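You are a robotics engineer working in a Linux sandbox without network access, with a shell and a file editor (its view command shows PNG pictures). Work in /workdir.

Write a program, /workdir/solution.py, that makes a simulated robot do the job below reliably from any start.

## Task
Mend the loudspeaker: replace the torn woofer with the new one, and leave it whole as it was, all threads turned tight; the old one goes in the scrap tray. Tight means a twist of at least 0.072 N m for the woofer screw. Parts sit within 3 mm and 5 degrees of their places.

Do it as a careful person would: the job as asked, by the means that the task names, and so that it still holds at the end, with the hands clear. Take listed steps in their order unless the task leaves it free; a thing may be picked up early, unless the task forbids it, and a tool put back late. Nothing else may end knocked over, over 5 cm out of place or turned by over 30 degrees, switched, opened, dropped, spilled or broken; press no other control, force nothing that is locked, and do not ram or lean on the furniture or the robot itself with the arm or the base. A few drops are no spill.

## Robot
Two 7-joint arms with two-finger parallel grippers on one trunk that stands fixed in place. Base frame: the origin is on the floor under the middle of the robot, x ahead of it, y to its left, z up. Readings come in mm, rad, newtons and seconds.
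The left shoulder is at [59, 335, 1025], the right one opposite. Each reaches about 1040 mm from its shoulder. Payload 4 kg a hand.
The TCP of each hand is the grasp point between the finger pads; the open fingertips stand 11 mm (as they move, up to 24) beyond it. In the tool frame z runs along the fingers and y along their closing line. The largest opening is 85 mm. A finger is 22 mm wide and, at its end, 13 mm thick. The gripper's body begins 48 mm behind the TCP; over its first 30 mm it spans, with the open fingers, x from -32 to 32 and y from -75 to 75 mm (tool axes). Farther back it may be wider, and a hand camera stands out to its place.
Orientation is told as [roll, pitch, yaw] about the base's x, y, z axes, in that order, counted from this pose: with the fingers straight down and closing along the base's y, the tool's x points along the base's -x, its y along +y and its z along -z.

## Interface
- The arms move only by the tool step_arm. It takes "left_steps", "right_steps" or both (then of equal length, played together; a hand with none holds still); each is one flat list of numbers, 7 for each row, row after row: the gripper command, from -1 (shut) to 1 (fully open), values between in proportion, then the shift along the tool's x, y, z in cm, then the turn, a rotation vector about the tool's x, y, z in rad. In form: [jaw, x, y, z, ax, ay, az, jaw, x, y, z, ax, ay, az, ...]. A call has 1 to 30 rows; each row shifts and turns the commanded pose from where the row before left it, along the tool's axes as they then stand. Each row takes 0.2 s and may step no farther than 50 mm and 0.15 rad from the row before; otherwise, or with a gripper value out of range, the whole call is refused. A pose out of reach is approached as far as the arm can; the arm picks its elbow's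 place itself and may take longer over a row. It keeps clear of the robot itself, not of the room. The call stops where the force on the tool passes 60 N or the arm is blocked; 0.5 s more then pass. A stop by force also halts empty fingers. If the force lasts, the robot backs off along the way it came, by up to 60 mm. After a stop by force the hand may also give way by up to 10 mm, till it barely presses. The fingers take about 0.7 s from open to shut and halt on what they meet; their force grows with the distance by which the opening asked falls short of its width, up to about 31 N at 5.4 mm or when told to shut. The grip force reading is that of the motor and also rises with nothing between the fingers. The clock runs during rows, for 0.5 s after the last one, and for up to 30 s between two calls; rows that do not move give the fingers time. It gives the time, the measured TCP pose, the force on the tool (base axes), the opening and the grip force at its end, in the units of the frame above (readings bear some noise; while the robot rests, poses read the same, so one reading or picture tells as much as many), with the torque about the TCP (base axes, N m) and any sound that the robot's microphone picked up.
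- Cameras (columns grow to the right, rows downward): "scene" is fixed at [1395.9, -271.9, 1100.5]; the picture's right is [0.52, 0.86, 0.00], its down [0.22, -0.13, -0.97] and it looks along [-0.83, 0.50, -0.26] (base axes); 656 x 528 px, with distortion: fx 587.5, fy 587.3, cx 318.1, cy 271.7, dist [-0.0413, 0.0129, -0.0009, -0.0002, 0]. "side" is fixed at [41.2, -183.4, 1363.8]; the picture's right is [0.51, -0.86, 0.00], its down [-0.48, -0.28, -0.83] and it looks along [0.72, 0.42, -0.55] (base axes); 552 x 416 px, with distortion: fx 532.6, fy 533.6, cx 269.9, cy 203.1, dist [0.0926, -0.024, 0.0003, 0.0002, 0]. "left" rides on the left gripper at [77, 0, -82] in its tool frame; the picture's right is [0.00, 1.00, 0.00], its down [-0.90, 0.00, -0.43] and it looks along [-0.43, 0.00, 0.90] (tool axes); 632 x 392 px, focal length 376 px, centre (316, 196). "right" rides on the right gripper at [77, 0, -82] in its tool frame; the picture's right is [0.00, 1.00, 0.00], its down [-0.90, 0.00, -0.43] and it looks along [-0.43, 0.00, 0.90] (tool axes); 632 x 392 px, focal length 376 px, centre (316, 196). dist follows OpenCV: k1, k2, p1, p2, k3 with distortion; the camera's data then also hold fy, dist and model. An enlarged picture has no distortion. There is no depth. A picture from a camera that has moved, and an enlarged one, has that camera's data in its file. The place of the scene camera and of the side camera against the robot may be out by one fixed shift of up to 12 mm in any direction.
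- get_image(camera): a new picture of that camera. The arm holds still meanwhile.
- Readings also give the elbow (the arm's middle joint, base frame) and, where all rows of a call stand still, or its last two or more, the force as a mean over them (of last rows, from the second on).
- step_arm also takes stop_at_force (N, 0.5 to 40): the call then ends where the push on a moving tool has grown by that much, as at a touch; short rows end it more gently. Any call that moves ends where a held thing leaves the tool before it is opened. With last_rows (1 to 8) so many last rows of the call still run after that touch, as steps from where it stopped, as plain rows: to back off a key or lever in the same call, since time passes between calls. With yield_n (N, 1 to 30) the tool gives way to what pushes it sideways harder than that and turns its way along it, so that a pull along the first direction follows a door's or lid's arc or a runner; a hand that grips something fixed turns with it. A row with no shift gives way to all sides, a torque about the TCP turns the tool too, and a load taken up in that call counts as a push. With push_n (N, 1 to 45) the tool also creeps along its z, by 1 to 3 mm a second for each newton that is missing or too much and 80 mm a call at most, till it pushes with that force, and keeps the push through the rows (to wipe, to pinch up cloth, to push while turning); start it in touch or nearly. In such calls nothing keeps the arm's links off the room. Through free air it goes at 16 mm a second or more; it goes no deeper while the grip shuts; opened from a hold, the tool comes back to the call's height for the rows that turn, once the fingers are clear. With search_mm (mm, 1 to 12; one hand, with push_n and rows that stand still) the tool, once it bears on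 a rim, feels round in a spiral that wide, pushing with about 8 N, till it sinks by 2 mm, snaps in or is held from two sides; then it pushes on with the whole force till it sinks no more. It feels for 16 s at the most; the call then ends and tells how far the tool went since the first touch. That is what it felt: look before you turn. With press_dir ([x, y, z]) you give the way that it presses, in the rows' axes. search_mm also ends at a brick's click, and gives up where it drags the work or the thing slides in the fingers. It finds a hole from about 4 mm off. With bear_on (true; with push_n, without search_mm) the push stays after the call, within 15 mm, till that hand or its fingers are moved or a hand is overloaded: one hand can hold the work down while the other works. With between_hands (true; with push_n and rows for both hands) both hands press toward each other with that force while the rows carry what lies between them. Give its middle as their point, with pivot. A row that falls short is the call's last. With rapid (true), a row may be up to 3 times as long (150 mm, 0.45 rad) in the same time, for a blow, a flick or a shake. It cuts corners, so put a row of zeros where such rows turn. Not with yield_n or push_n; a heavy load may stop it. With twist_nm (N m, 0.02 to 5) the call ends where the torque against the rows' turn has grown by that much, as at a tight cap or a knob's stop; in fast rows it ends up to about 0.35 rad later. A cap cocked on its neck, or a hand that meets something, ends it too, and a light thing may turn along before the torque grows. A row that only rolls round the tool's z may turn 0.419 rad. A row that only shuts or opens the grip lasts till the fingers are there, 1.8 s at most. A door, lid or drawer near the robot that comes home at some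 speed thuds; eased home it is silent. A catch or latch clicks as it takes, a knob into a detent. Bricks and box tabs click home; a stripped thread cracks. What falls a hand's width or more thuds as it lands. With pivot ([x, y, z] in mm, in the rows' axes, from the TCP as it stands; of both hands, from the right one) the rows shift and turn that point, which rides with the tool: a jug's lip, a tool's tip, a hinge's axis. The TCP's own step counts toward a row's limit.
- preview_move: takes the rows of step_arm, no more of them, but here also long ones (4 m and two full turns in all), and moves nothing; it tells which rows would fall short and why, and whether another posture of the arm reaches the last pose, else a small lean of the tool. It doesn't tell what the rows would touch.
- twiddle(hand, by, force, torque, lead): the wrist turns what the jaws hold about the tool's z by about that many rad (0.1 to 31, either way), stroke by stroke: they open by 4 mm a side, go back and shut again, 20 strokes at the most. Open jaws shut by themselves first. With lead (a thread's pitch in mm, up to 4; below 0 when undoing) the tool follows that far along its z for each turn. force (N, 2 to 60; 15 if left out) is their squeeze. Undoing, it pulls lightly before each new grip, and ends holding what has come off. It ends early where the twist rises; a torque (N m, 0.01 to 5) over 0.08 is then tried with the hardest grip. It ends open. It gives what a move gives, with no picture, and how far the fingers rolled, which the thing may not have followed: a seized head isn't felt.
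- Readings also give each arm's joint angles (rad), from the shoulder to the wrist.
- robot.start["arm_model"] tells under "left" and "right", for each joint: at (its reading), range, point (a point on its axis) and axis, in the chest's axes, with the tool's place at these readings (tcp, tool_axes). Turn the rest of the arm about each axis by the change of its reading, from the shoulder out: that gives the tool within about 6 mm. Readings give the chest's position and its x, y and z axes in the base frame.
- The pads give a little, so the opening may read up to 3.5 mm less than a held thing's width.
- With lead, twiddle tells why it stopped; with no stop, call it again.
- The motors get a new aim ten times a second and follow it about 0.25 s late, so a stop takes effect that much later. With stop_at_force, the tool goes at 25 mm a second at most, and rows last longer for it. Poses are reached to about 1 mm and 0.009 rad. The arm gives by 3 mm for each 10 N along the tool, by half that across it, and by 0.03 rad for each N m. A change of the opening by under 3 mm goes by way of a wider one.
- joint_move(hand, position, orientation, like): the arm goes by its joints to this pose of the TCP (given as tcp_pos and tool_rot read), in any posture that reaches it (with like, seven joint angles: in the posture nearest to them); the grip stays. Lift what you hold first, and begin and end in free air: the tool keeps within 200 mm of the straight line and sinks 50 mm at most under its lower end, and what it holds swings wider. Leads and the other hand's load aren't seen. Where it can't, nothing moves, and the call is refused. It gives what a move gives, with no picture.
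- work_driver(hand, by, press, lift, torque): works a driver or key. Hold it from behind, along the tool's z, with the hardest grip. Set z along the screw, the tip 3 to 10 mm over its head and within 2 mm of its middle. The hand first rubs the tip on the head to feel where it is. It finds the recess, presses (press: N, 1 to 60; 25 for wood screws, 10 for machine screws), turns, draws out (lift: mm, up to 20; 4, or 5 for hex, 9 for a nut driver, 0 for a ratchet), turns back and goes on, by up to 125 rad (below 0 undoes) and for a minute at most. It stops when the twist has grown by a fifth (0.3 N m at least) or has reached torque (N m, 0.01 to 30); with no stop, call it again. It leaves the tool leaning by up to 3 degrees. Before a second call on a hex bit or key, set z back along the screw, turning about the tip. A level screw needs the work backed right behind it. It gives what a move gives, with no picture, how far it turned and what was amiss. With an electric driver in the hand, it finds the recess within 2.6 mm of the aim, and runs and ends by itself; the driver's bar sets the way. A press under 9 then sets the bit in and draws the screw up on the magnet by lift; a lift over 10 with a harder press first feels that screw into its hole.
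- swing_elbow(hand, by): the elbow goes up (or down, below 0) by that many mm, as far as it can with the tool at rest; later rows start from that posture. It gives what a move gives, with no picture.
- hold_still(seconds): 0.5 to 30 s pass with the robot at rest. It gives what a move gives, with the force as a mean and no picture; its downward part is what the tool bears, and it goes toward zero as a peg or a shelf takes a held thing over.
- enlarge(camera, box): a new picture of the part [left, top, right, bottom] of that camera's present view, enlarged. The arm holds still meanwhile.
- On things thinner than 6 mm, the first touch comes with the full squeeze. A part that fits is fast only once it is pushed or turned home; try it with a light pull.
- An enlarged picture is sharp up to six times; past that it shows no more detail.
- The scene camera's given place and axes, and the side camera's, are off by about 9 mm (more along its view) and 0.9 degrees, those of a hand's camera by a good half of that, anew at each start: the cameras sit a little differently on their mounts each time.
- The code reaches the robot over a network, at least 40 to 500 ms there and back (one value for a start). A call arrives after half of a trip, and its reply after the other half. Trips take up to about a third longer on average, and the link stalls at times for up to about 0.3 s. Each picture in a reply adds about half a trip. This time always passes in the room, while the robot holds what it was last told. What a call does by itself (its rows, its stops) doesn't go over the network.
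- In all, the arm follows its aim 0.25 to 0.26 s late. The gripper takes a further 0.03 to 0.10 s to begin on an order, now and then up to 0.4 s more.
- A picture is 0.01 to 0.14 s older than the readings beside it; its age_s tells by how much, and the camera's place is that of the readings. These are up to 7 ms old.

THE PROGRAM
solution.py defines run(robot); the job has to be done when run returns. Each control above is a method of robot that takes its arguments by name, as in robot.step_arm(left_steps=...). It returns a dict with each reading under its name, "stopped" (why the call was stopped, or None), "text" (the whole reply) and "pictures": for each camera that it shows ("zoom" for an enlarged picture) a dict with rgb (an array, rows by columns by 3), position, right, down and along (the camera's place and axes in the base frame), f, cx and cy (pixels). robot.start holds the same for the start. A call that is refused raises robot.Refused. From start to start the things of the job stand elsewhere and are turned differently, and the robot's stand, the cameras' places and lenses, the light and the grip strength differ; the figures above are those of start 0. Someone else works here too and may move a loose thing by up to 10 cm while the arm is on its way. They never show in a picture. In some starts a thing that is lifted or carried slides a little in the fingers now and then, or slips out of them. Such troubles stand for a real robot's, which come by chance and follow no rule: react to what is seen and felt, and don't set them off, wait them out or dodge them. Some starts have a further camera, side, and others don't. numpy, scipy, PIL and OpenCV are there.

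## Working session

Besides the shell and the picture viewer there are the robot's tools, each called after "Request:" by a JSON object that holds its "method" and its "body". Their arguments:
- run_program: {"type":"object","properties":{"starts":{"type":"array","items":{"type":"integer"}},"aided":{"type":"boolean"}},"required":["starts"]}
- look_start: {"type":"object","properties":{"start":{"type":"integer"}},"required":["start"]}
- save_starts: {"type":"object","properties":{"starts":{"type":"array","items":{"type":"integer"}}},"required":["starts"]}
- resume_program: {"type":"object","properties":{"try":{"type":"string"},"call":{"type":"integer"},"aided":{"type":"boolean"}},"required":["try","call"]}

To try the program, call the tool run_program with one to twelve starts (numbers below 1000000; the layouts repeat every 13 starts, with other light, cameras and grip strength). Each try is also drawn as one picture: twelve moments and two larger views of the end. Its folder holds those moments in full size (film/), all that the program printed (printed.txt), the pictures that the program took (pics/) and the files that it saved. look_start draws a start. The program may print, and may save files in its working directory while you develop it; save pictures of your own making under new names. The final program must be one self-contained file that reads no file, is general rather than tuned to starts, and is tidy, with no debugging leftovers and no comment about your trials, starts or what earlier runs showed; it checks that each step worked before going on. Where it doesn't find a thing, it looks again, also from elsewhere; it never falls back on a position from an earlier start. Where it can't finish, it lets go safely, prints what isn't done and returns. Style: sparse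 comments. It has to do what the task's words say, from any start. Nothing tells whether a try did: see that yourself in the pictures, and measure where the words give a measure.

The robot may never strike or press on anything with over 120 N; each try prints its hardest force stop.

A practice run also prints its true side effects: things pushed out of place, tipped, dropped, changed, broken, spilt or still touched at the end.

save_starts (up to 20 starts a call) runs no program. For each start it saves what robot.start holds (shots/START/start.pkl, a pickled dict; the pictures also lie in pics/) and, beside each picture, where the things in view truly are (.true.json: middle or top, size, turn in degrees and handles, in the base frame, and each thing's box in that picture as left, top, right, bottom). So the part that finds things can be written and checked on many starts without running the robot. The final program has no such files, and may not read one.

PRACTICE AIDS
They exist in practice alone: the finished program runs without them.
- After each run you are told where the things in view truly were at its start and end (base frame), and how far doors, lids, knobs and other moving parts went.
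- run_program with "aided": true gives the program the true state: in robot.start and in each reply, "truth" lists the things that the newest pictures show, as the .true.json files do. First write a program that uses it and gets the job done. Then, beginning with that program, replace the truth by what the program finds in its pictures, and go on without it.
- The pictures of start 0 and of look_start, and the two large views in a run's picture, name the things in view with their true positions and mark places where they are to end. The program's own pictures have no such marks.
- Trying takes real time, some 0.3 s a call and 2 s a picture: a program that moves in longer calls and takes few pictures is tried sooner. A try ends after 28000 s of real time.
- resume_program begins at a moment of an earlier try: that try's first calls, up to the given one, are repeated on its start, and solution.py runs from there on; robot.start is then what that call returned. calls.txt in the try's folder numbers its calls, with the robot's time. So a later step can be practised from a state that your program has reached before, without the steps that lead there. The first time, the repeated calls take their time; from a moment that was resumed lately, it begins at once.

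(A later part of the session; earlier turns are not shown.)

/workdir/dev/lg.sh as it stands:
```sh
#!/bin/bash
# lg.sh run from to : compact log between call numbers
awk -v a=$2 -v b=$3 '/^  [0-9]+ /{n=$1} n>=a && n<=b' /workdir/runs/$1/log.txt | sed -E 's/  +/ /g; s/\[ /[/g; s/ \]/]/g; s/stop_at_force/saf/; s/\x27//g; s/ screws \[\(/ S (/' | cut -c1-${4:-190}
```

Request:
{"method": "run_program", "body": {"starts": [340,341,342,343,344,345,346,347,348,349,350,351], "aided": true}}

```text
start 340: the program ran to its end; ended at 421 s after 216 calls; force stops 0; side effects: woofer torn was dropped, not set down; picture: runs/060_start340/film.png
truly, at the start (base frame, mm): spare loudspeaker middle [627.0, 62.0, 806.0], turned 3.0 degrees; new woofer middle [450.0, 13.0, 773.0], turned 150.0 degrees; woofer screw middle [593.0, -19.0, 867.0], turned 3.0 degrees; woofer screw middle [589.0, 59.0, 867.0], turned 3.0 degrees; woofer screw middle [671.0, -15.0, 867.0], turned 3.0 degrees; woofer screw middle [666.0, 63.0, 867.0], turned 3.0 degrees; torn woofer middle [630.0, 22.0, 853.0], turned 3.0 degrees; scrap tray top [835.0, 25.0, 744.0], turned 0.0 degrees; cross screwdriver middle [423.0, 211.0, 841.0], turned 34.0 degrees; electric cross screwdriver middle [353.0, 166.0, 899.0], turned 34.0 degrees; way bar (green end pushed in: it drives in; red: o middle [350.0, 169.0, 848.0], slid to -5.0 (shut -5.0, open 5.0); tool block middle [388.0, 188.0, 775.0], turned 34.0 degrees; electric cross screwdriver shaft middle [353.0, 165.0, 795.0], turned to -0.0 degrees (shut 0.0, open 360.0)
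truly, at the end (base frame, mm): spare loudspeaker middle [627.0, 62.0, 806.0], turned 3.0 degrees; new woofer middle [450.0, 13.0, 773.0], turned 150.0 degrees; woofer screw middle [570.0, 104.0, 878.0], turned -6.0 degrees; woofer screw middle [568.0, 154.0, 878.0], turned -166.0 degrees; woofer screw middle [680.0, 111.0, 878.0], turned 146.0 degrees; woofer screw middle [677.0, 160.0, 878.0], turned 66.0 degrees; torn woofer middle [737.0, 40.0, 802.0], turned -69.0 degrees; scrap tray top [830.0, 26.0, 744.0], turned 0.0 degrees; scrap tray middle [830.0, 26.0, 755.0], turned 0.0 degrees; screw stand middle [867.0, 182.0, 746.0], turned 4.0 degrees; leaflet middle [868.0, 351.0, 873.0], turned -7.0 degrees; cross screwdriver middle [424.0, 212.0, 841.0], turned 34.0 degrees; electric cross screwdriver middle [355.0, 165.0, 899.0], turned 34.0 degrees; way bar (green end pushed in: it drives in; red: o middle [351.0, 169.0, 849.0], slid to -5.0 (shut -5.0, open 5.0); tool block middle [388.0, 189.0, 775.0], turned 34.0 degrees
truly, parts that move: way bar (green end pushed in: it drives in; red: o slides from -5 (shut) to 5 (open) mm: -5 at the start, -5 to -5 on the way, -5 at the end; electric cross screwdriver shaft turns from 0 (shut) to 360 (open) degrees: -0 at the start, -0.3 to 17261.3 on the way, 17261.3 at the end
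stopped the woofer is nowhere to be seen

start 341: the program ran to its end; ended at 355 s after 211 calls; force stops 0; side effects: woofer torn was dropped, not set down; picture: runs/060_start341/film.png
truly, at the start (base frame, mm): spare loudspeaker middle [682.0, 142.0, 806.0], turned 0.0 degrees; new woofer middle [503.0, 65.0, 773.0], turned -152.0 degrees; woofer screw middle [643.0, 63.0, 867.0], turned 0.0 degrees; woofer screw middle [643.0, 141.0, 867.0], turned 0.0 degrees; woofer screw middle [721.0, 63.0, 867.0], turned 0.0 degrees; woofer screw middle [721.0, 141.0, 867.0], turned 0.0 degrees; torn woofer middle [682.0, 102.0, 853.0], turned 0.0 degrees; scrap tray top [885.0, 75.0, 744.0], turned 0.0 degrees; electric cross screwdriver middle [439.0, 231.0, 899.0], turned 22.0 degrees; cross screwdriver middle [517.0, 261.0, 841.0], turned 22.0 degrees; way bar (green end pushed in: it drives in; red: o middle [437.0, 236.0, 848.0], slid to -5.0 (shut -5.0, open 5.0); electric cross screwdriver shaft middle [439.0, 231.0, 795.0], turned to -0.0 degrees (shut 0.0, open 360.0); tool block middle [479.0, 246.0, 775.0], turned 22.0 degrees
truly, at the end (base frame, mm): spare loudspeaker middle [682.0, 142.0, 806.0], turned 0.0 degrees; new woofer middle [503.0, 65.0, 773.0], turned -152.0 degrees; woofer screw middle [627.0, 189.0, 878.0], turned -154.0 degrees; woofer screw middle [627.0, 239.0, 878.0], turned 177.0 degrees; woofer screw middle [737.0, 189.0, 878.0], turned 87.0 degrees; woofer screw middle [740.0, 239.0, 878.0], turned -96.0 degrees; torn woofer middle [868.0, 79.0, 777.0], turned -6.0 degrees; scrap tray middle [885.0, 75.0, 755.0], turned 0.0 degrees; screw stand middle [904.0, 244.0, 746.0], turned 24.0 degrees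; cross screwdriver middle [517.0, 261.0, 841.0], turned 22.0 degrees; electric cross screwdriver middle [442.0, 228.0, 899.0], turned 22.0 degrees; leaflet middle [825.0, 439.0, 873.0], turned 6.0 degrees; way bar (green end pushed in: it drives in; red: o middle [439.0, 234.0, 849.0], slid to -5.0 (shut -5.0, open 5.0); tool block middle [479.0, 246.0, 775.0], turned 22.0 degrees; electric cross screwdriver shaft middle [440.0, 230.0, 795.0], turned to 17394.4 degrees (shut 0.0, open 360.0)
truly, parts that move: way bar (green end pushed in: it drives in; red: o slides from -5 (shut) to 5 (open) mm: -5 at the start, -5 to -5 on the way, -5 at the end; electric cross screwdriver shaft turns from 0 (shut) to 360 (open) degrees: -0 at the start, -0 to 17394.4 on the way, 17394.4 at the end
scrapped

start 342: the program crashed; ended at 354 s after 248 calls; force stops 0; side effects: none; picture: runs/060_start342/film.png
truly, at the start (base frame, mm): spare loudspeaker middle [633.0, 41.0, 806.0], turned -9.0 degrees; new woofer middle [409.0, -37.0, 773.0], turned -136.0 degrees; woofer screw middle [581.0, -30.0, 867.0], turned -9.0 degrees; woofer screw middle [594.0, 47.0, 867.0], turned -9.0 degrees; woofer screw middle [658.0, -43.0, 867.0], turned -9.0 degrees; woofer screw middle [671.0, 34.0, 867.0], turned -9.0 degrees; torn woofer middle [626.0, 2.0, 853.0], turned -9.0 degrees; scrap tray top [835.0, -25.0, 744.0], turned 0.0 degrees; electric cross screwdriver middle [380.0, 166.0, 899.0], turned -2.0 degrees; cross screwdriver middle [463.0, 162.0, 841.0], turned -2.0 degrees; way bar (green end pushed in: it drives in; red: o middle [380.0, 171.0, 848.0], slid to -5.0 (shut -5.0, open 5.0); electric cross screwdriver shaft middle [380.0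, 165.0, 795.0], turned to -0.0 degrees (shut 0.0, open 360.0); tool block middle [422.0, 163.0, 775.0], turned -2.0 degrees
truly, at the end (base frame, mm): spare loudspeaker middle [633.0, 41.0, 806.0], turned -10.0 degrees; new woofer middle [409.0, -37.0, 773.0], turned -136.0 degrees; woofer screw middle [581.0, -30.0, 872.0], turned 69.0 degrees; woofer screw middle [593.0, 145.0, 878.0], turned -158.0 degrees; woofer screw middle [659.0, -41.0, 873.0], turned 82.0 degrees; woofer screw middle [703.0, 126.0, 878.0], turned 80.0 degrees; torn woofer middle [626.0, 1.0, 853.0], turned -10.0 degrees; scrap tray top [835.0, -25.0, 744.0], turned 0.0 degrees; cross screwdriver middle [463.0, 162.0, 841.0], turned -2.0 degrees; electric cross screwdriver middle [381.0, 165.0, 899.0], turned -2.0 degrees; way bar (green end pushed in: it drives in; red: o middle [381.0, 170.0, 848.0], slid to -5.0 (shut -5.0, open 5.0); tool block middle [422.0, 163.0, 775.0], turned -2.0 degrees; electric cross screwdriver shaft middle [380.0, 165.0, 795.0], turned to 16710.2 degrees (shut 0.0, open 360.0); screw stand middle [807.0, 106.0, 746.0], turned -2.0 degrees; leaflet middle [820.0, 363.0, 873.0], turned 14.0 degrees; scrap tray middle [835.0, -25.0, 755.0], turned 0.0 degrees
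truly, parts that move: way bar (green end pushed in: it drives in; red: o slides from -5 (shut) to 5 (open) mm: -5 at the start, -5 to -5 on the way, -5 at the end; electric cross screwdriver shaft turns from 0 (shut) to 360 (open) degrees: -0 at the start, -0 to 16710.6 on the way, 16710.2 at the end
Traceback (most recent call last):
  File "solution.py", line 906, in park_screw
    self.stand_screw(self.pick_screw(self.heads[corner]), corner)
                     ~~~~~~~~~~~~~~~^^^^^^^^^^^^^^^^^^^^
  File "solution.py", line 868, in pick_screw
    raise Slipped('a screw could not be picked up')
<run_path>.Slipped: a screw could not be picked up

During handling of the above exception, another exception occurred:

Traceback (most recent call last):
  File "solution.py", line 1373, in run
    try: _run(Spy(robot))
         ~~~~^^^^^^^^^^^^
  File "solution.py", line 1379, in _run
    j = Job(robot); j.find_bearings(); j.undo_screws(); j.put_back_driver(); j.take_out_screws()
                                                                             ~~~~~~~~~~~~~~~~~^^
  File "solution.py", line 1233, in take_out_screws
    self.park_screw(corner)
    ~~~~~~~~~~~~~~~^^^^^^^^
  File "solution.py", line 908, in park_screw
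    self.recover_screw(corner)
    ~~~~~~~~~~~~~~~~~~^^^^^^^^
  File "solution.py", line 998, in recover_screw
    return self.stand_screw(self.take_stray_screw(corner), corner)
                            ~~~~~~~~~~~~~~~~~~~~~^^^^^^^^
  File "solution.py", line 993, in take_stray_screw
    raise Trouble('a fallen screw is nowhere to be seen')
<run_path>.Trouble: a fallen screw is nowhere to be seen

start 343: the program ran to its end; ended at 308 s after 200 calls; force stops 0; side effects: woofer torn was dropped, not set down; picture: runs/060_start343/film.png
truly, at the start (base frame, mm): spare loudspeaker middle [567.0, -24.0, 806.0], turned -2.0 degrees; new woofer middle [325.0, -67.0, 773.0], turned -56.0 degrees; woofer screw middle [526.0, -102.0, 867.0], turned -2.0 degrees; woofer screw middle [528.0, -24.0, 867.0], turned -2.0 degrees; woofer screw middle [604.0, -105.0, 867.0], turned -2.0 degrees; woofer screw middle [606.0, -27.0, 867.0], turned -2.0 degrees; torn woofer middle [566.0, -64.0, 853.0], turned -2.0 degrees; scrap tray top [785.0, -75.0, 744.0], turned 0.0 degrees; electric cross screwdriver middle [302.0, 128.0, 899.0], turned -22.0 degrees; cross screwdriver middle [379.0, 96.0, 841.0], turned -22.0 degrees; way bar (green end pushed in: it drives in; red: o middle [304.0, 133.0, 848.0], slid to -5.0 (shut -5.0, open 5.0); electric cross screwdriver shaft middle [302.0, 128.0, 795.0], turned to -0.0 degrees (shut 0.0, open 360.0); tool block middle [341.0, 112.0, 775.0], turned -22.0 degrees
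truly, at the end (base frame, mm): spare loudspeaker middle [568.0, -24.0, 806.0], turned -2.0 degrees; new woofer middle [325.0, -67.0, 773.0], turned -56.0 degrees; woofer screw middle [514.0, 23.0, 878.0], turned 127.0 degrees; woofer screw middle [515.0, 73.0, 878.0], turned 69.0 degrees; woofer screw middle [626.0, 20.0, 878.0], turned -73.0 degrees; woofer screw middle [625.0, 69.0, 878.0], turned -67.0 degrees; torn woofer middle [822.0, -62.0, 785.0], turned -3.0 degrees; scrap tray top [785.0, -75.0, 744.0], turned 0.0 degrees; scrap tray middle [785.0, -75.0, 755.0], turned 0.0 degrees; screw stand middle [776.0, 64.0, 746.0], turned 0.0 degrees; leaflet middle [692.0, 236.0, 873.0], turned -7.0 degrees; cross screwdriver middle [379.0, 96.0, 841.0], turned -22.0 degrees; electric cross screwdriver middle [303.0, 127.0, 899.0], turned -22.0 degrees; tool block middle [341.0, 112.0, 775.0], turned -22.0 degrees; way bar (green end pushed in: it drives in; red: o middle [304.0, 132.0, 848.0], slid to -5.0 (shut -5.0, open 5.0)
truly, parts that move: way bar (green end pushed in: it drives in; red: o slides from -5 (shut) to 5 (open) mm: -5 at the start, -5 to -5 on the way, -5 at the end; electric cross screwdriver shaft turns from 0 (shut) to 360 (open) degrees: -0 at the start, -0 to 15845.4 on the way, 15845.3 at the end
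scrapped

start 344: the program ran to its end; ended at 388 s after 217 calls; force stops 0; side effects: woofer torn was dropped, not set down; picture: runs/060_start344/film.png
truly, at the start (base frame, mm): spare loudspeaker middle [639.0, 80.0, 806.0], turned 0.0 degrees; new woofer middle [441.0, 21.0, 773.0], turned -177.0 degrees; woofer screw middle [600.0, 1.0, 867.0], turned 0.0 degrees; woofer screw middle [600.0, 79.0, 867.0], turned 0.0 degrees; woofer screw middle [678.0, 1.0, 867.0], turned 0.0 degrees; woofer screw middle [678.0, 79.0, 867.0], turned 0.0 degrees; torn woofer middle [639.0, 40.0, 853.0], turned 0.0 degrees; scrap tray top [835.0, 25.0, 744.0], turned 0.0 degrees; electric cross screwdriver middle [379.0, 214.0, 899.0], turned -16.0 degrees; cross screwdriver middle [459.0, 191.0, 841.0], turned -16.0 degrees; way bar (green end pushed in: it drives in; red: o middle [380.0, 219.0, 848.0], slid to -5.0 (shut -5.0, open 5.0); electric cross screwdriver shaft middle [378.0, 214.0, 795.0], turned to -0.0 degrees (shut 0.0, open 360.0); tool block middle [419.0, 202.0, 775.0], turned -16.0 degrees
truly, at the end (base frame, mm): spare loudspeaker middle [639.0, 80.0, 806.0], turned 0.0 degrees; new woofer middle [441.0, 21.0, 773.0], turned -177.0 degrees; woofer screw middle [584.0, 126.0, 878.0], turned 126.0 degrees; woofer screw middle [584.0, 176.0, 878.0], turned -150.0 degrees; woofer screw middle [694.0, 125.0, 878.0], turned 68.0 degrees; woofer screw middle [694.0, 175.0, 878.0], turned -142.0 degrees; torn woofer middle [820.0, 31.0, 777.0], turned 0.0 degrees; scrap tray top [836.0, 29.0, 744.0], turned 0.0 degrees; scrap tray middle [836.0, 29.0, 755.0], turned 0.0 degrees; cross screwdriver middle [459.0, 191.0, 841.0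], turned -16.0 degrees; screw stand middle [828.0, 234.0, 746.0], turned 18.0 degrees; electric cross screwdriver middle [381.0, 215.0, 899.0], turned -15.0 degrees; leaflet middle [731.0, 419.0, 873.0], turned -9.0 degrees; way bar (green end pushed in: it drives in; red: o middle [381.0, 219.0, 848.0], slid to -5.0 (shut -5.0, open 5.0); tool block middle [419.0, 202.0, 775.0], turned -16.0 degrees; electric cross screwdriver shaft middle [378.0, 213.0, 795.0], turned to 16613.2 degrees (shut 0.0, open 360.0)
truly, parts that move: way bar (green end pushed in: it drives in; red: o slides from -5 (shut) to 5 (open) mm: -5 at the start, -5 to -5 on the way, -5 at the end; electric cross screwdriver shaft turns from 0 (shut) to 360 (open) degrees: -0 at the start, -0.2 to 16613.3 on the way, 16613.2 at the end
scrapped

start 345: the program ran to its end; ended at 369 s after 223 calls; force stops 0; side effects: woofer torn was dropped, not set down; picture: runs/060_start345/film.png
truly, at the start (base frame, mm): spare loudspeaker middle [628.0, 111.0, 806.0], turned -5.0 degrees; new woofer middle [397.0, 51.0, 773.0], turned -85.0 degrees; woofer screw middle [583.0, 35.0, 867.0], turned -5.0 degrees; woofer screw middle [589.0, 113.0, 867.0], turned -5.0 degrees; woofer screw middle [660.0, 29.0, 867.0], turned -5.0 degrees; woofer screw middle [667.0, 107.0, 867.0], turned -5.0 degrees; torn woofer middle [625.0, 71.0, 853.0], turned -5.0 degrees; scrap tray top [835.0, 75.0, 744.0], turned 0.0 degrees; electric cross screwdriver middle [362.0, 248.0, 899.0], turned -14.0 degrees; cross screwdriver middle [443.0, 227.0, 841.0], turned -14.0 degrees; way bar (green end pushed in: it drives in; red: o middle [363.0, 252.0, 848.0], slid to -5.0 (shut -5.0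, open 5.0); electric cross screwdriver shaft middle [362.0, 247.0, 795.0], turned to -0.0 degrees (shut 0.0, open 360.0); tool block middle [403.0, 237.0, 775.0], turned -14.0 degrees
truly, at the end (base frame, mm): spare loudspeaker middle [628.0, 111.0, 806.0], turned -5.0 degrees; new woofer middle [397.0, 51.0, 773.0], turned -85.0 degrees; woofer screw middle [578.0, 161.0, 878.0], turned -107.0 degrees; woofer screw middle [582.0, 211.0, 878.0], turned -32.0 degrees; woofer screw middle [689.0, 152.0, 878.0], turned 114.0 degrees; woofer screw middle [692.0, 201.0, 878.0], turned 114.0 degrees; torn woofer middle [777.0, 126.0, 777.0], turned 172.0 degrees; scrap tray top [819.0, 87.0, 744.0], turned 1.0 degrees; scrap tray middle [819.0, 87.0, 755.0], turned 1.0 degrees; screw stand middle [837.0, 228.0, 746.0], turned -7.0 degrees; cross screwdriver middle [443.0, 227.0, 841.0], turned -14.0 degrees; leaflet middle [762.0, 408.0, 873.0], turned -7.0 degrees; electric cross screwdriver middle [363.0, 247.0, 899.0], turned -14.0 degrees; way bar (green end pushed in: it drives in; red: o middle [364.0, 252.0, 848.0], slid to -5.0 (shut -5.0, open 5.0); tool block middle [403.0, 237.0, 775.0], turned -14.0 degrees
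truly, parts that move: way bar (green end pushed in: it drives in; red: o slides from -5 (shut) to 5 (open) mm: -5 at the start, -5 to -5 on the way, -5 at the end; electric cross screwdriver shaft turns from 0 (shut) to 360 (open) degrees: -0 at the start, -0 to 16587.9 on the way, 16587.9 at the end
scrapped

start 346: the program ran to its end; ended at 506 s after 238 calls; force stops 0; side effects: woofer torn was dropped, not set down; picture: runs/060_start346/film.png
truly, at the start (base frame, mm): spare loudspeaker middle [634.0, 77.0, 806.0], turned -10.0 degrees; new woofer middle [408.0, 4.0, 773.0], turned 174.0 degrees; woofer screw middle [583.0, 5.0, 867.0], turned -10.0 degrees; woofer screw middle [596.0, 82.0, 867.0], turned -10.0 degrees; woofer screw middle [660.0, -8.0, 867.0], turned -10.0 degrees; woofer screw middle [673.0, 69.0, 867.0], turned -10.0 degrees; torn woofer middle [628.0, 37.0, 853.0], turned -10.0 degrees; scrap tray top [835.0, 25.0, 744.0], turned 0.0 degrees; electric cross screwdriver middle [376.0, 206.0, 899.0], turned 26.0 degrees; cross screwdriver middle [451.0, 242.0, 841.0], turned 26.0 degrees; way bar (green end pushed in: it drives in; red: o middle [374.0, 210.0, 848.0], slid to -5.0 (shut -5.0, open 5.0); electric cross screwdriver shaft middle [376.0, 205.0, 795.0], turned to -0.0 degrees (shut 0.0, open 360.0); tool block middle [414.0, 224.0, 775.0], turned 26.0 degrees; leaflet middle [759.0, 353.0, 873.0], turned -8.0 degrees
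truly, at the end (base frame, mm): spare loudspeaker middle [634.0, 77.0, 806.0], turned -10.0 degrees; new woofer middle [408.0, 4.0, 773.0], turned 174.0 degrees; woofer screw middle [588.0, 132.0, 878.0], turned -178.0 degrees; woofer screw middle [597.0, 181.0, 878.0], turned -136.0 degrees; woofer screw middle [698.0, 112.0, 878.0], turned -165.0 degrees; woofer screw middle [706.0, 163.0, 878.0], turned -33.0 degrees; torn woofer middle [862.0, -5.0, 787.0], turned -5.0 degrees; scrap tray top [836.0, 22.0, 744.0], turned 0.0 degrees; scrap tray middle [836.0, 22.0, 755.0], turned 0.0 degrees; screw stand middle [816.0, 147.0, 746.0], turned 4.0 degrees; leaflet middle [759.0, 353.0, 873.0], turned -8.0 degrees; cross screwdriver middle [452.0, 242.0, 841.0], turned 26.0 degrees; electric cross screwdriver middle [378.0, 205.0, 899.0], turned 26.0 degrees; way bar (green end pushed in: it drives in; red: o middle [375.0, 210.0, 848.0], slid to -5.0 (shut -5.0, open 5.0); tool block middle [415.0, 224.0, 775.0], turned 26.0 degrees; electric cross screwdriver shaft middle [377.0, 205.0, 795.0], turned to 17564.0 degrees (shut 0.0, open 360.0)
truly, parts that move: way bar (green end pushed in: it drives in; red: o slides from -5 (shut) to 5 (open) mm: -5 at the start, -5 to -5 on the way, -5 at the end; electric cross screwdriver shaft turns from 0 (shut) to 360 (open) degrees: -0 at the start, -0 to 17564 on the way, 17564 at the end
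scrapped

start 347: the program ran to its end; ended at 387 s after 246 calls; force stops 0; side effects: woofer torn was dropped, not set down; picture: runs/060_start347/film.png
truly, at the start (base frame, mm): spare loudspeaker middle [640.0, 227.0, 806.0], turned -5.0 degrees; new woofer middle [401.0, 87.0, 773.0], turned 69.0 degrees; woofer screw middle [594.0, 151.0, 867.0], turned -5.0 degrees; woofer screw middle [601.0, 229.0, 867.0], turned -5.0 degrees; woofer screw middle [672.0, 144.0, 867.0], turned -5.0 degrees; woofer screw middle [679.0, 222.0, 867.0], turned -5.0 degrees; torn woofer middle [637.0, 187.0, 853.0], turned -5.0 degrees; scrap tray top [835.0, 125.0, 744.0], turned 0.0 degrees; electric cross screwdriver middle [346.0, 206.0, 899.0], turned -1.0 degrees; cross screwdriver middle [429.0, 204.0, 841.0], turned -1.0 degrees; way bar (green end pushed in: it drives in; red: o middle [345.0, 211.0, 848.0], slid to -5.0 (shut -5.0, open 5.0); electric cross screwdriver shaft middle [345.0, 205.0, 795.0], turned to -0.0 degrees (shut 0.0, open 360.0); tool block middle [388.0, 204.0, 775.0], turned -1.0 degrees; leaflet middle [672.0, 508.0, 873.0], turned 11.0 degrees
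truly, at the end (base frame, mm): spare loudspeaker middle [640.0, 227.0, 806.0], turned -5.0 degrees; new woofer middle [401.0, 87.0, 773.0], turned 69.0 degrees; woofer screw middle [589.0, 277.0, 878.0], turned 12.0 degrees; woofer screw middle [594.0, 329.0, 878.0], turned 26.0 degrees; woofer screw middle [700.0, 268.0, 878.0], turned 42.0 degrees; woofer screw middle [703.0, 317.0, 878.0], turned -95.0 degrees; torn woofer middle [785.0, 96.0, 777.0], turned 26.0 degrees; scrap tray top [802.0, 92.0, 744.0], turned 4.0 degrees; scrap tray middle [802.0, 92.0, 755.0], turned 4.0 degrees; cross screwdriver middle [429.0, 204.0, 841.0], turned -1.0 degrees; screw stand middle [802.0, 282.0, 746.0], turned 12.0 degrees; electric cross screwdriver middle [348.0, 206.0, 899.0], turned -1.0 degrees; way bar (green end pushed in: it drives in; red: o middle [347.0, 211.0, 848.0], slid to -5.0 (shut -5.0, open 5.0); tool block middle [388.0, 204.0, 775.0], turned -1.0 degrees; electric cross screwdriver shaft middle [345.0, 205.0, 795.0], turned to 15828.9 degrees (shut 0.0, open 360.0); leaflet middle [672.0, 508.0, 873.0], turned 11.0 degrees
truly, parts that move: way bar (green end pushed in: it drives in; red: o slides from -5 (shut) to 5 (open) mm: -5 at the start, -5 to -5 on the way, -5 at the end; electric cross screwdriver shaft turns from 0 (shut) to 360 (open) degrees: -0 at the start, -0 to 15829.2 on the way, 15828.9 at the end
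scrapped

start 348: the program ran to its end; ended at 411 s after 207 calls; force stops 0; side effects: woofer torn was dropped, not set down; picture: runs/060_start348/film.png
truly, at the start (base frame, mm): spare loudspeaker middle [634.0, 25.0, 806.0], turned 10.0 degrees; new woofer middle [376.0, -28.0, 773.0], turned -70.0 degrees; woofer screw middle [610.0, -60.0, 867.0], turned 10.0 degrees; woofer screw middle [596.0, 17.0, 867.0], turned 10.0 degrees; woofer screw middle [687.0, -46.0, 867.0], turned 10.0 degrees; woofer screw middle [673.0, 31.0, 867.0], turned 10.0 degrees; torn woofer middle [641.0, -15.0, 853.0], turned 10.0 degrees; scrap tray top [835.0, -25.0, 744.0], turned 0.0 degrees; electric cross screwdriver middle [379.0, 178.0, 899.0], turned -16.0 degrees; cross screwdriver middle [459.0, 154.0, 841.0], turned -16.0 degrees; way bar (green end pushed in: it drives in; red: o middle [380.0, 183.0, 848.0], slid to -5.0 (shut -5.0, open 5.0); electric cross screwdriver shaft middle [379.0, 178.0, 795.0], turned to -0.0 degrees (shut 0.0, open 360.0); tool block middle [419.0, 166.0, 775.0], turned -16.0 degrees
truly, at the end (base frame, mm): spare loudspeaker middle [634.0, 25.0, 806.0], turned 10.0 degrees; new woofer middle [376.0, -28.0, 773.0], turned -70.0 degrees; woofer screw middle [573.0, 61.0, 878.0], turned 6.0 degrees; woofer screw middle [564.0, 109.0, 878.0], turned -146.0 degrees; woofer screw middle [681.0, 79.0, 878.0], turned -54.0 degrees; woofer screw middle [671.0, 129.0, 878.0], turned 13.0 degrees; torn woofer middle [820.0, -19.0, 777.0], turned -87.0 degrees; scrap tray top [826.0, -28.0, 744.0], turned 0.0 degrees; scrap tray middle [826.0, -28.0, 755.0], turned 0.0 degrees; screw stand middle [811.0, 141.0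, 746.0], turned 19.0 degrees; cross screwdriver middle [458.0, 155.0, 841.0], turned -16.0 degrees; leaflet middle [760.0, 357.0, 873.0], turned -4.0 degrees; electric cross screwdriver middle [380.0, 176.0, 899.0], turned -16.0 degrees; way bar (green end pushed in: it drives in; red: o middle [380.0, 181.0, 849.0], slid to -5.0 (shut -5.0, open 5.0); tool block middle [419.0, 166.0, 775.0], turned -16.0 degrees
truly, parts that move: way bar (green end pushed in: it drives in; red: o slides from -5 (shut) to 5 (open) mm: -5 at the start, -5 to -5 on the way, -5 at the end; electric cross screwdriver shaft turns from 0 (shut) to 360 (open) degrees: -0 at the start, -0 to 17396.9 on the way, 17396.9 at the end
scrapped

start 349: the program ran to its end; ended at 353 s after 214 calls; force stops 0; side effects: woofer torn was dropped, not set down; picture: runs/060_start349/film.png
truly, at the start (base frame, mm): spare loudspeaker middle [646.0, 46.0, 806.0], turned 6.0 degrees; new woofer middle [379.0, -31.0, 773.0], turned 40.0 degrees; woofer screw middle [615.0, -37.0, 867.0], turned 6.0 degrees; woofer screw middle [607.0, 41.0, 867.0], turned 6.0 degrees; woofer screw middle [693.0, -28.0, 867.0], turned 6.0 degrees; woofer screw middle [685.0, 49.0, 867.0], turned 6.0 degrees; torn woofer middle [650.0, 6.0, 853.0], turned 6.0 degrees; scrap tray top [835.0, 25.0, 744.0], turned 0.0 degrees; cross screwdriver middle [426.0, 144.0, 841.0], turned 25.0 degrees; electric cross screwdriver middle [350.0, 110.0, 899.0], turned 25.0 degrees; way bar (green end pushed in: it drives in; red: o middle [348.0, 114.0, 848.0], slid to -5.0 (shut -5.0, open 5.0); tool block middle [389.0, 127.0, 775.0], turned 25.0 degrees; electric cross screwdriver shaft middle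 [351.0, 109.0, 795.0], turned to -0.0 degrees (shut 0.0, open 360.0); leaflet middle [728.0, 390.0, 873.0], turned -18.0 degrees
truly, at the end (base frame, mm): spare loudspeaker middle [645.0, 46.0, 806.0], turned 6.0 degrees; new woofer middle [379.0, -31.0, 773.0], turned 40.0 degrees; woofer screw middle [586.0, 86.0, 878.0], turned 74.0 degrees; woofer screw middle [579.0, 135.0, 878.0], turned 145.0 degrees; woofer screw middle [696.0, 97.0, 878.0], turned 139.0 degrees; woofer screw middle [691.0, 147.0, 878.0], turned 87.0 degrees; torn woofer middle [818.0, 31.0, 777.0], turned 23.0 degrees; scrap tray top [821.0, 23.0, 744.0], turned 0.0 degrees; scrap tray middle [821.0, 23.0, 755.0], turned 0.0 degrees; screw stand middle [859.0, 157.0, 746.0], turned 2.0 degrees; cross screwdriver middle [425.0, 146.0, 841.0], turned 25.0 degrees; leaflet middle [728.0, 390.0, 873.0], turned -18.0 degrees; electric cross screwdriver middle [353.0, 109.0, 899.0], turned 25.0 degrees; way bar (green end pushed in: it drives in; red: o middle [349.0, 114.0, 849.0], slid to -5.0 (shut -5.0, open 5.0); tool block middle [389.0, 127.0, 775.0], turned 25.0 degrees; electric cross screwdriver shaft middle [350.0, 109.0, 795.0], turned to 16188.8 degrees (shut 0.0, open 360.0)
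truly, parts that move: way bar (green end pushed in: it drives in; red: o slides from -5 (shut) to 5 (open) mm: -5 at the start, -5 to -5 on the way, -5 at the end; electric cross screwdriver shaft turns from 0 (shut) to 360 (open) degrees: -0 at the start, -0 to 16189 on the way, 16188.8 at the end
scrapped

start 350: the program ran to its end; ended at 404 s after 220 calls; force stops 0; side effects: woofer torn was dropped, not set down; picture: runs/060_start350/film.png
truly, at the start (base frame, mm): spare loudspeaker middle [646.0, 226.0, 806.0], turned -5.0 degrees; new woofer middle [409.0, 104.0, 773.0], turned -173.0 degrees; woofer screw middle [600.0, 150.0, 867.0], turned -5.0 degrees; woofer screw middle [607.0, 228.0, 867.0], turned -5.0 degrees; woofer screw middle [677.0, 143.0, 867.0], turned -5.0 degrees; woofer screw middle [684.0, 221.0, 867.0], turned -5.0 degrees; torn woofer middle [642.0, 186.0, 853.0], turned -5.0 degrees; scrap tray top [835.0, 125.0, 744.0], turned 0.0 degrees; electric cross screwdriver middle [353.0, 263.0, 899.0], turned 15.0 degrees; cross screwdriver middle [434.0, 284.0, 841.0], turned 15.0 degrees; way bar (green end pushed in: it drives in; red: o middle [352.0, 268.0, 848.0], slid to -5.0 (shut -5.0, open 5.0); electric cross screwdriver shaft middle [353.0, 262.0, 795.0], turned to -0.0 degrees (shut 0.0, open 360.0); tool block middle [394.0, 273.0, 775.0], turned 15.0 degrees; leaflet middle [770.0, 472.0, 873.0], turned -3.0 degrees
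truly, at the end (base frame, mm): spare loudspeaker middle [645.0, 225.0, 806.0], turned -5.0 degrees; new woofer middle [409.0, 104.0, 773.0], turned -173.0 degrees; woofer screw middle [595.0, 277.0, 878.0], turned 144.0 degrees; woofer screw middle [600.0, 325.0, 878.0], turned -94.0 degrees; woofer screw middle [706.0, 265.0, 878.0], turned -134.0 degrees; woofer screw middle [708.0, 316.0, 878.0], turned -57.0 degrees; torn woofer middle [866.0, 131.0, 777.0], turned 179.0 degrees; scrap tray top [834.0, 133.0, 744.0], turned -1.0 degrees; scrap tray middle [834.0, 133.0, 755.0], turned -1.0 degrees; screw stand middle [861.0, 295.0, 746.0], turned 16.0 degrees; cross screwdriver middle [434.0, 284.0, 841.0], turned 15.0 degrees; leaflet middle [770.0, 472.0, 873.0], turned -3.0 degrees; electric cross screwdriver middle [355.0, 264.0, 899.0], turned 15.0 degrees; way bar (green end pushed in: it drives in; red: o middle [353.0, 269.0, 848.0], slid to -5.0 (shut -5.0, open 5.0); tool block middle [394.0, 274.0, 775.0], turned 15.0 degrees
truly, parts that move: way bar (green end pushed in: it drives in; red: o slides from -5 (shut) to 5 (open) mm: -5 at the start, -5 to -5 on the way, -5 at the end; electric cross screwdriver shaft turns from 0 (shut) to 360 (open) degrees: -0 at the start, -0 to 16736.6 on the way, 16736.3 at the end
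scrapped

start 351: the program ran to its end; ended at 354 s after 210 calls; force stops 0; side effects: woofer torn was dropped, not set down; picture: runs/060_start351/film.png
truly, at the start (base frame, mm): spare loudspeaker middle [666.0, 184.0, 806.0], turned 2.0 degrees; new woofer middle [462.0, 99.0, 773.0], turned -99.0 degrees; woofer screw middle [630.0, 104.0, 867.0], turned 2.0 degrees; woofer screw middle [627.0, 182.0, 867.0], turned 2.0 degrees; woofer screw middle [708.0, 106.0, 867.0], turned 2.0 degrees; woofer screw middle [705.0, 184.0, 867.0], turned 2.0 degrees; torn woofer middle [667.0, 144.0, 853.0], turned 2.0 degrees; scrap tray top [885.0, 125.0, 744.0], turned 0.0 degrees; electric cross screwdriver middle [426.0, 289.0, 899.0], turned -8.0 degrees; cross screwdriver middle [509.0, 276.0, 841.0], turned -8.0 degrees; way bar (green end pushed in: it drives in; red: o middle [427.0, 293.0, 848.0], slid to -5.0 (shut -5.0, open 5.0); tool block middle [468.0, 282.0, 775.0], turned -8.0 degrees
truly, at the end (base frame, mm): spare loudspeaker middle [665.0, 184.0, 806.0], turned 1.0 degrees; new woofer middle [462.0, 99.0, 773.0], turned -99.0 degrees; woofer screw middle [600.0, 226.0, 873.0], turned 88.0 degrees; woofer screw middle [616.0, 280.0, 873.0], turned 119.0 degrees; woofer screw middle [725.0, 230.0, 873.0], turned 73.0 degrees; woofer screw middle [708.0, 285.0, 873.0], turned -136.0 degrees; torn woofer middle [775.0, 146.0, 781.0], turned 1.0 degrees; scrap tray top [906.0, 126.0, 744.0], turned -1.0 degrees; scrap tray middle [906.0, 126.0, 755.0], turned -1.0 degrees; screw stand middle [831.0, 318.0, 746.0], turned 5.0 degrees; cross screwdriver middle [509.0, 276.0, 841.0], turned -8.0 degrees; leaflet middle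 [777.0, 476.0, 873.0], turned 5.0 degrees; electric cross screwdriver middle [428.0, 289.0, 899.0], turned -7.0 degrees; way bar (green end pushed in: it drives in; red: o middle [428.0, 293.0, 848.0], slid to -5.0 (shut -5.0, open 5.0); tool block middle [468.0, 282.0, 775.0], turned -8.0 degrees
truly, parts that move: way bar (green end pushed in: it drives in; red: o slides from -5 (shut) to 5 (open) mm: -5 at the start, -5 to -5 on the way, -5 at the end; electric cross screwdriver shaft turns from 0 (shut) to 360 (open) degrees: -0 at the start, -0.2 to 16567.1 on the way, 16566.9 at the end
stopped the woofer could not be set upright
```

```bash
cd /workdir; grep -n "park_screw" runs/060_start342/log.txt | awk '{print $2}' | sed -n '1p;$p' | tr '\n' ' '; dev/lg.sh 060_start342 140 205 215 | grep -v "put miss\|settle CABINET"
```

```text
91 File  140 249 park_screw/pick_screw l 5 {saf: 6} [657.3 -45.9 900.5] F [0.1 -0.7 2.9] Tz 0.01 w 9.2 j 0.45 1.58 !! [TOUCH]
 141 251 park_screw/pick_screw/release_screw l 4 [657.7 -45.1 897.6] F [-0.2 -0.6 -1.1] Tz 0.01 w 23.6 j 0.46 1.58 
 142 252 park_screw/pick_screw/release_screw l 3 [657.6 -45.1 911.2] F [1.1 0.5 -0.4] Tz 0.0 w 23.6 j 0.42 1.60 
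 143 256 park_screw/pick_screw/find_cabinet l 12 [610.3 40.8 1032.1] F [-0.1 0.1 -0.5] Tz -0.03 w 23.6 j 1.05 2.39 
 144 get_image park_screw/pick_screw/find_cabinet
# cabinet [626.24 1.39 869.65] 350.42 sup 0.84 err [0.19 -0.22 -0.35] -10.0 S ([-39.4, -38.5, 2.4], 0), ([-56.7, 136.1, 8.4], 0), ([39.4, -36.3, 3.4], 34), ([54.9, 135.6, 8.4], 0)]
 145 258 park_screw/pick_screw l 7 [658.1 -42.1 910.4] F [0.4 -0.2 0.5] Tz 0.01 w 23.6 j 0.96 2.36 
 146 enlarge park_screw/pick_screw/see_heads
# head None true (array([0.79, 2.56, 1.35]), 34, 82.0)
 147 261 park_screw/pick_screw/find_cabinet l 7 [609.7 40. 1029.2] F [0.3 0.2 -1.] Tz -0.02 w 23.6 j 1.05 2.39 
 148 get_image park_screw/pick_screw/find_cabinet
# cabinet [626.36 1.57 869.65] 350.42 sup 0.85 err [0.31 -0.04 -0.35] -10.0 S ([-39.5, -38.7, 2.4], 0), ([-56.8, 135.9, 8.4], 0), ([39.3, -36.5, 3.4], 34), ([54.9, 135.5, 8.4], 0)]
 149 264 park_screw/pick_screw l 7 [658.1 -45.3 910.1] F [0.4 0.3 0.6] Tz -0.02 w 23.6 j 0.95 2.35 
 150 enlarge park_screw/pick_screw/see_heads
# head None true (array([0.67, 2.38, 1.35]), 34, 82.0)
 151 270 park_screw/recover_screw/take_stray_screw/find_cabinet l 25 [582. 68.6 1022.3] F [-0.6 -0.6 0.6] Tz -0.02 w 23.6 j 1.32 0.08 
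 152 get_image park_screw/recover_screw/take_stray_screw/find_cabinet
# cabinet [626.36 1.05 869.65] 350.50 sup 0.78 err [0.3 -0.56 -0.35] -10.0 S ([-39.6, -38.1, 2.4], 0), ([-56.7, 136.5, 8.4], 0), ([39.1, -36.1, 3.4], 34), ([55.0, 135.9, 8.4], 0)]
 153 272 park_screw/recover_screw/take_stray_screw l 6 [626.1 -32. 977.3] F [0. -0.6 -0.1] Tz 0.0 w 23.6 j 1.03 0.06 
 154 enlarge park_screw/recover_screw/take_stray_screw/see_thread
 155 enlarge park_screw/recover_screw/take_stray_screw/see_thread
 156 enlarge park_screw/recover_screw/take_stray_screw/see_heads
# settle SCREW_HEAD [692.96 -62.76 884.65] 0.0 sup 0.19
# head None true (array([-14.49, 21.61, -3.65]), 34, 82.0)
 157 276 park_screw/recover_screw/take_stray_screw l 4 [629.7 2.8 976.8] F [-0.6 -0.9 0.7] Tz 0.0 w 23.6 j 1.10 0.08 
 158 enlarge park_screw/recover_screw/take_stray_screw/see_thread
 159 enlarge park_screw/recover_screw/take_stray_screw/see_thread
 160 enlarge park_screw/recover_screw/take_stray_screw/see_heads
# settle SCREW_HEAD [695.42 -47.03 884.65] 0.0 sup 0.19
# settle SCREW_HEAD [660.33 -37.3 884.65] 0.0 sup 0.53
# head None true (array([-20.77, -15.87, -3.65]), 34, 82.0)
 161 279 park_screw/recover_screw/take_stray_screw l 5 [588.1 -22.1 979.] F [0.1 0.4 -0.7] Tz -0.01 w 23.6 j 1.21 0.08 
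 162 enlarge park_screw/recover_screw/take_stray_screw/see_thread
 163 enlarge park_screw/recover_screw/take_stray_screw/see_thread
 164 enlarge park_screw/recover_screw/take_stray_screw/see_heads
# head None true (array([22.98, 15.34, -3.65]), 34, 82.0)
 165 282 park_screw/recover_screw/take_stray_screw l 4 [596.4 8.3 976.1] F [0.1 0.6 -0.5] Tz -0.01 w 23.6 j 1.25 0.07 
 166 enlarge park_screw/recover_screw/take_stray_screw/see_thread
 167 enlarge park_screw/recover_screw/take_stray_screw/see_thread
 168 enlarge park_screw/recover_screw/take_stray_screw/see_heads
# settle SCREW_HEAD [659.42 -36.83 884.65] 0.0 sup 0.50
# head None true (array([16.71, -22.14, -3.65]), 34, 82.0)
 169 286 park_screw/recover_screw/take_stray_screw l 5 [635. 38.2 975.1] F [-0.9 0.6 0.9] Tz 0.0 w 23.6 j 1.17 0.08 
 170 enlarge park_screw/recover_screw/take_stray_screw/see_thread
 171 enlarge park_screw/recover_screw/take_stray_screw/see_thread
 172 enlarge park_screw/recover_screw/take_stray_screw/see_heads
# head None true (array([-27.04, -53.35, -3.65]), 34, 82.0)
 173 290 park_screw/recover_screw/take_stray_screw l 6 [549.9 -17.4 972.] F [0.1 -1.2 0.7] Tz -0.01 w 23.6 j 1.36 0.06 
 174 enlarge park_screw/recover_screw/take_stray_screw/see_thread
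 175 enlarge park_screw/recover_screw/take_stray_screw/see_thread
 176 enlarge park_screw/recover_screw/take_stray_screw/see_heads
# settle SCREW_HEAD [601.05 -57.62 884.65] 0.0 sup 0.53
# settle SCREW_HEAD [594.83 -56.21 884.65] 0.0 sup 0.22
# head None true (array([-17.54, 20.06, -4.65]), 0, 69.0)
 177 293 park_screw/recover_screw/take_stray_screw l 5 [599.4 45.3 978.] F [-0.5 -0.7 0.2] Tz 0.02 w 23.6 j 1.32 0.08 
 178 enlarge park_screw/recover_screw/take_stray_screw/see_thread
 179 enlarge park_screw/recover_screw/take_stray_screw/see_thread
 180 enlarge park_screw/recover_screw/take_stray_screw/see_heads
# head None true (array([10.44, -59.62, -3.65]), 34, 82.0)
 181 296 park_screw/recover_screw/take_stray_screw l 5 [557.5 17.9 977.7] F [0.4 -0.2 -0.4] Tz 0.0 w 23.6 j 1.40 0.07 
 182 enlarge park_screw/recover_screw/take_stray_screw/see_thread
 183 enlarge park_screw/recover_screw/take_stray_screw/see_thread
 184 enlarge park_screw/recover_screw/take_stray_screw/see_heads
# head None true (array([-23.81, -17.42, -4.65]), 0, 69.0)
 185 300 park_screw/recover_screw/take_stray_screw l 4 [563.4 53.7 975.6] F [0. -0.2 -0.8] Tz 0.04 w 23.6 j 1.46 0.08 
 186 enlarge park_screw/recover_screw/take_stray_screw/see_thread
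 187 enlarge park_screw/recover_screw/take_stray_screw/see_thread
 188 enlarge park_screw/recover_screw/take_stray_screw/see_heads
# head None true (array([-30.09, -54.89, -4.65]), 0, 69.0)
 189 303 park_screw/recover_screw/take_stray_screw l 6 [641.7 73.6 974.6] F [0.7 -0.2 0.2] Tz -0.01 w 23.6 j 1.20 0.10 
 190 enlarge park_screw/recover_screw/take_stray_screw/see_thread
 191 enlarge park_screw/recover_screw/take_stray_screw/see_thread
 192 enlarge park_screw/recover_screw/take_stray_screw/see_heads
# head None true (array([10.68, 76.18, 1.35]), 0, 80.0)
 193 306 park_screw/recover_screw/take_stray_screw l 4 [604.4 80.3 975.] F [0.2 -1. 0.2] Tz 0.01 w 23.6 j 1.37 0.09 
 194 enlarge park_screw/recover_screw/take_stray_screw/see_thread
 195 enlarge park_screw/recover_screw/take_stray_screw/see_thread
 196 enlarge park_screw/recover_screw/take_stray_screw/see_heads
# head None true (array([48.16, 69.9 , 1.35]), 0, 80.0)
 197 310 park_screw/recover_screw/take_stray_screw l 7 [515.5 -11.8 975.4] F [0.2 0.5 -0.1] Tz 0.0 w 23.6 j 1.48 0.06 
 198 enlarge park_screw/recover_screw/take_stray_screw/see_thread
 199 enlarge park_screw/recover_screw/take_stray_screw/see_thread
 200 enlarge park_screw/recover_screw/take_stray_screw/see_heads
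# settle SCREW_HEAD [542.82 -34.18 884.65] 0.0 sup 0.16
# settle SCREW_HEAD [580.52 -30.69 884.65] 0.0 sup 0.94
# settle SCREW_HEAD [545.1 -20.44 884.65] 0.0 sup 0.19
# head [19.46 13.1] true (array([19.94, 13.79, -4.65]), 0, 69.0)
 201 314 park_screw/recover_screw/take_stray_screw l 4 [520.9 25.9 974.9] F [0.4 0.6 0.2] Tz 0.01 w 23.6 j 1.54 0.07 
 202 enlarge park_screw/recover_screw/take_stray_screw/see_thread
 203 enlarge park_screw/recover_screw/take_stray_screw/see_thread
 204 enlarge park_screw/recover_screw/take_stray_screw/see_heads
# settle SCREW_HEAD [580.64 -29.58 884.65] 0.0 sup 0.97
# settle SCREW_HEAD [545.88 -16.19 884.65] 0.0 sup 0.19
# head [13.31 -23.27] true (array([13.67, -23.69, -4.65]), 0, 69.0)
 205 317 park_screw/recover_screw/take_stray_screw l 5 [570.8 88.6 975.2] F [0.1 0. 0.2] Tz 0.01 w 23.6 j 1.49 0.10 
```

```bash
cd /workdir; for r in 059_start172 059_start177 059_start173 059_start178 057_start160 057_start162 045_start125 049_start140 049_start143; do echo $r; grep -B1 "left the tool\|thud" runs/$r/log.txt | sed -E 's/  +/ /g' | cut -c1-170; done
```

```text
059_start172
 187 285 scrap_old_woofer/lift_woofer l 5 {'stop_at_force': 14} [671.8 105.7 906.4] F [-1.5 2.6 3.4] Tz 0.38 w 8.9 j 1.57 0.18 
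 188 286 scrap_old_woofer/lift_woofer l 6 [670.9 104.1 914.7] F [0.2 0. 0.6] Tz 0.0 w 0.2 j 1.55 0.17 !! ['stopped in row 3 (left hand): the held thing left the tool; the
059_start177
 178 287 scrap_old_woofer/lift_woofer l 5 {'stop_at_force': 14} [618.5 41.1 903.7] F [-0.4 0.6 -3.9] Tz 0.04 w 19.7 j 1.64 0.03 
 179 289 scrap_old_woofer/lift_woofer l 6 [618.6 41.7 953.8] F [ 0.9 -0.4 0.2] Tz -0.01 w 0.0 j 1.58 0.05 !! ['stopped in row 6 (left hand): the held thing left the tool;
059_start173
 180 305 scrap_old_woofer/lift_woofer l 6 [618.4 8. 954.4] F [ 0.5 -0.1 -4.2] Tz 0.01 w 19.1 j 1.51 0.02 
 181 308 scrap_old_woofer/lay_in_tray/carry l 10 [809.2 -13.2 983.8] F [-0.2 0.9 -0.8] Tz 0.02 w 0.2 j 0.51 0.02 !! ['heard: thud', 'stopped in row 10 (left hand): the he
--
 196 337 fit_new_woofer/lift_woofer l 5 {'stop_at_force': 14} [406.1 -32.4 825.9] F [ 0.4 0.7 -4. ] Tz 0.01 w 19.8 j 1.89 0.40 
 197 339 fit_new_woofer/lift_woofer l 6 [405.3 -31.4 876.3] F [-0.3 0.2 0.1] Tz 0.0 w 0.0 j 1.85 0.43 !! ['stopped in row 6 (left hand): the held thing left the tool; the
059_start178
 201 332 fit_new_woofer/lift_woofer l 6 [396. 91.1 875.8] F [ 0.4 0.5 -3.8] Tz 0.01 w 19.8 j 2.13 -0.32 
 202 335 fit_new_woofer/seat_woofer/carry l 17 [488.8 130.9 977.8] F [ 0.5 1.1 -0.8] Tz 0.01 w 0.1 j 1.78 -0.09 !! ['heard: thud', 'stopped in row 11 (left hand): the hel
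057_start160
 209 332 fit_new_woofer/lift_woofer l 6 [406.4 -32.2 875.8] F [ 0.2 0.4 -4.6] Tz 0.0 w 19.7 j 1.84 0.43 
 210 335 fit_new_woofer/seat_woofer/carry l 15 [541.7 -9.4 979.2] F [ 1.1 0.3 -0.5] Tz -0.01 w 0.0 j 1.38 0.20 !! ['heard: thud', 'stopped in row 12 (left hand): the held
057_start162
 206 331 fit_new_woofer/lift_woofer l 5 {'stop_at_force': 14} [435.3 21.5 826.9] F [-2.3 -0.1 4.1] Tz 0.01 w 10.5 j 1.96 -0.42 
 207 332 fit_new_woofer/lift_woofer l 6 [435.6 23.7 833.7] F [ 0.9 -1. 2.2] Tz 0.0 w 0.1 j 1.96 -0.41 !! ['stopped in row 3 (left hand): the held thing left the tool; the
045_start125
 184 293 scrap_old_woofer/lift_woofer l 6 [619.4 42.8 954.1] F [ 0.4 -0.4 -3.9] Tz 0.01 w 19.8 j 1.57 0.07 
 185 294 scrap_old_woofer/lay_in_tray/carry l 10 [667.6 42.4 981.2] F [ 1.6 1.1 -0.8] Tz -0.06 w 0.0 j 1.37 0.06 !! ['stopped in row 5 (left hand): the held thing left th
049_start140
 209 339 fit_new_woofer/lift_woofer l 5 {'stop_at_force': 14} [370.7 -25.5 825.2] F [-0.1 -0.3 -3.3] Tz -0.02 w 19.4 j 1.97 -0.84 
 210 341 fit_new_woofer/lift_woofer l 6 [371. -27. 875.9] F [ 0.8 -0.6 0. ] Tz -0.01 w 0.1 j 1.91 -0.79 !! ['stopped in row 6 (left hand): the held thing left the tool; t
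049_start143
 192 346 fit_new_woofer/lift_woofer l 6 [456.2 101.5 875.9] F [ 0.6 0.2 -4.4] Tz 0.03 w 19.8 j 2.00 -0.09 
 193 349 fit_new_woofer/seat_woofer/carry l 15 [577.6 128.6 978.1] F [ 0.5 0.7 -0.7] Tz -0.03 w 0.0 j 1.51 0.02 !! ['heard: thud', 'stopped in row 12 (left hand): the hel
--
 354 653 tighten/draw_bit l 7 [ 629.5 102.6 1101.2] F [ 0.3 -0.4 -3.3] Tz 0.0 w 42.1 j 1.15 2.45 
 355 658 dock_driver l 30 [ 480.2 152.8 1105.5] F [-0.8 0.3 0.5] Tz -0.02 w 0.0 j 0.99 0.35 !! ['heard: thud', 'stopped in row 25 (left hand): the held thing left the too
```

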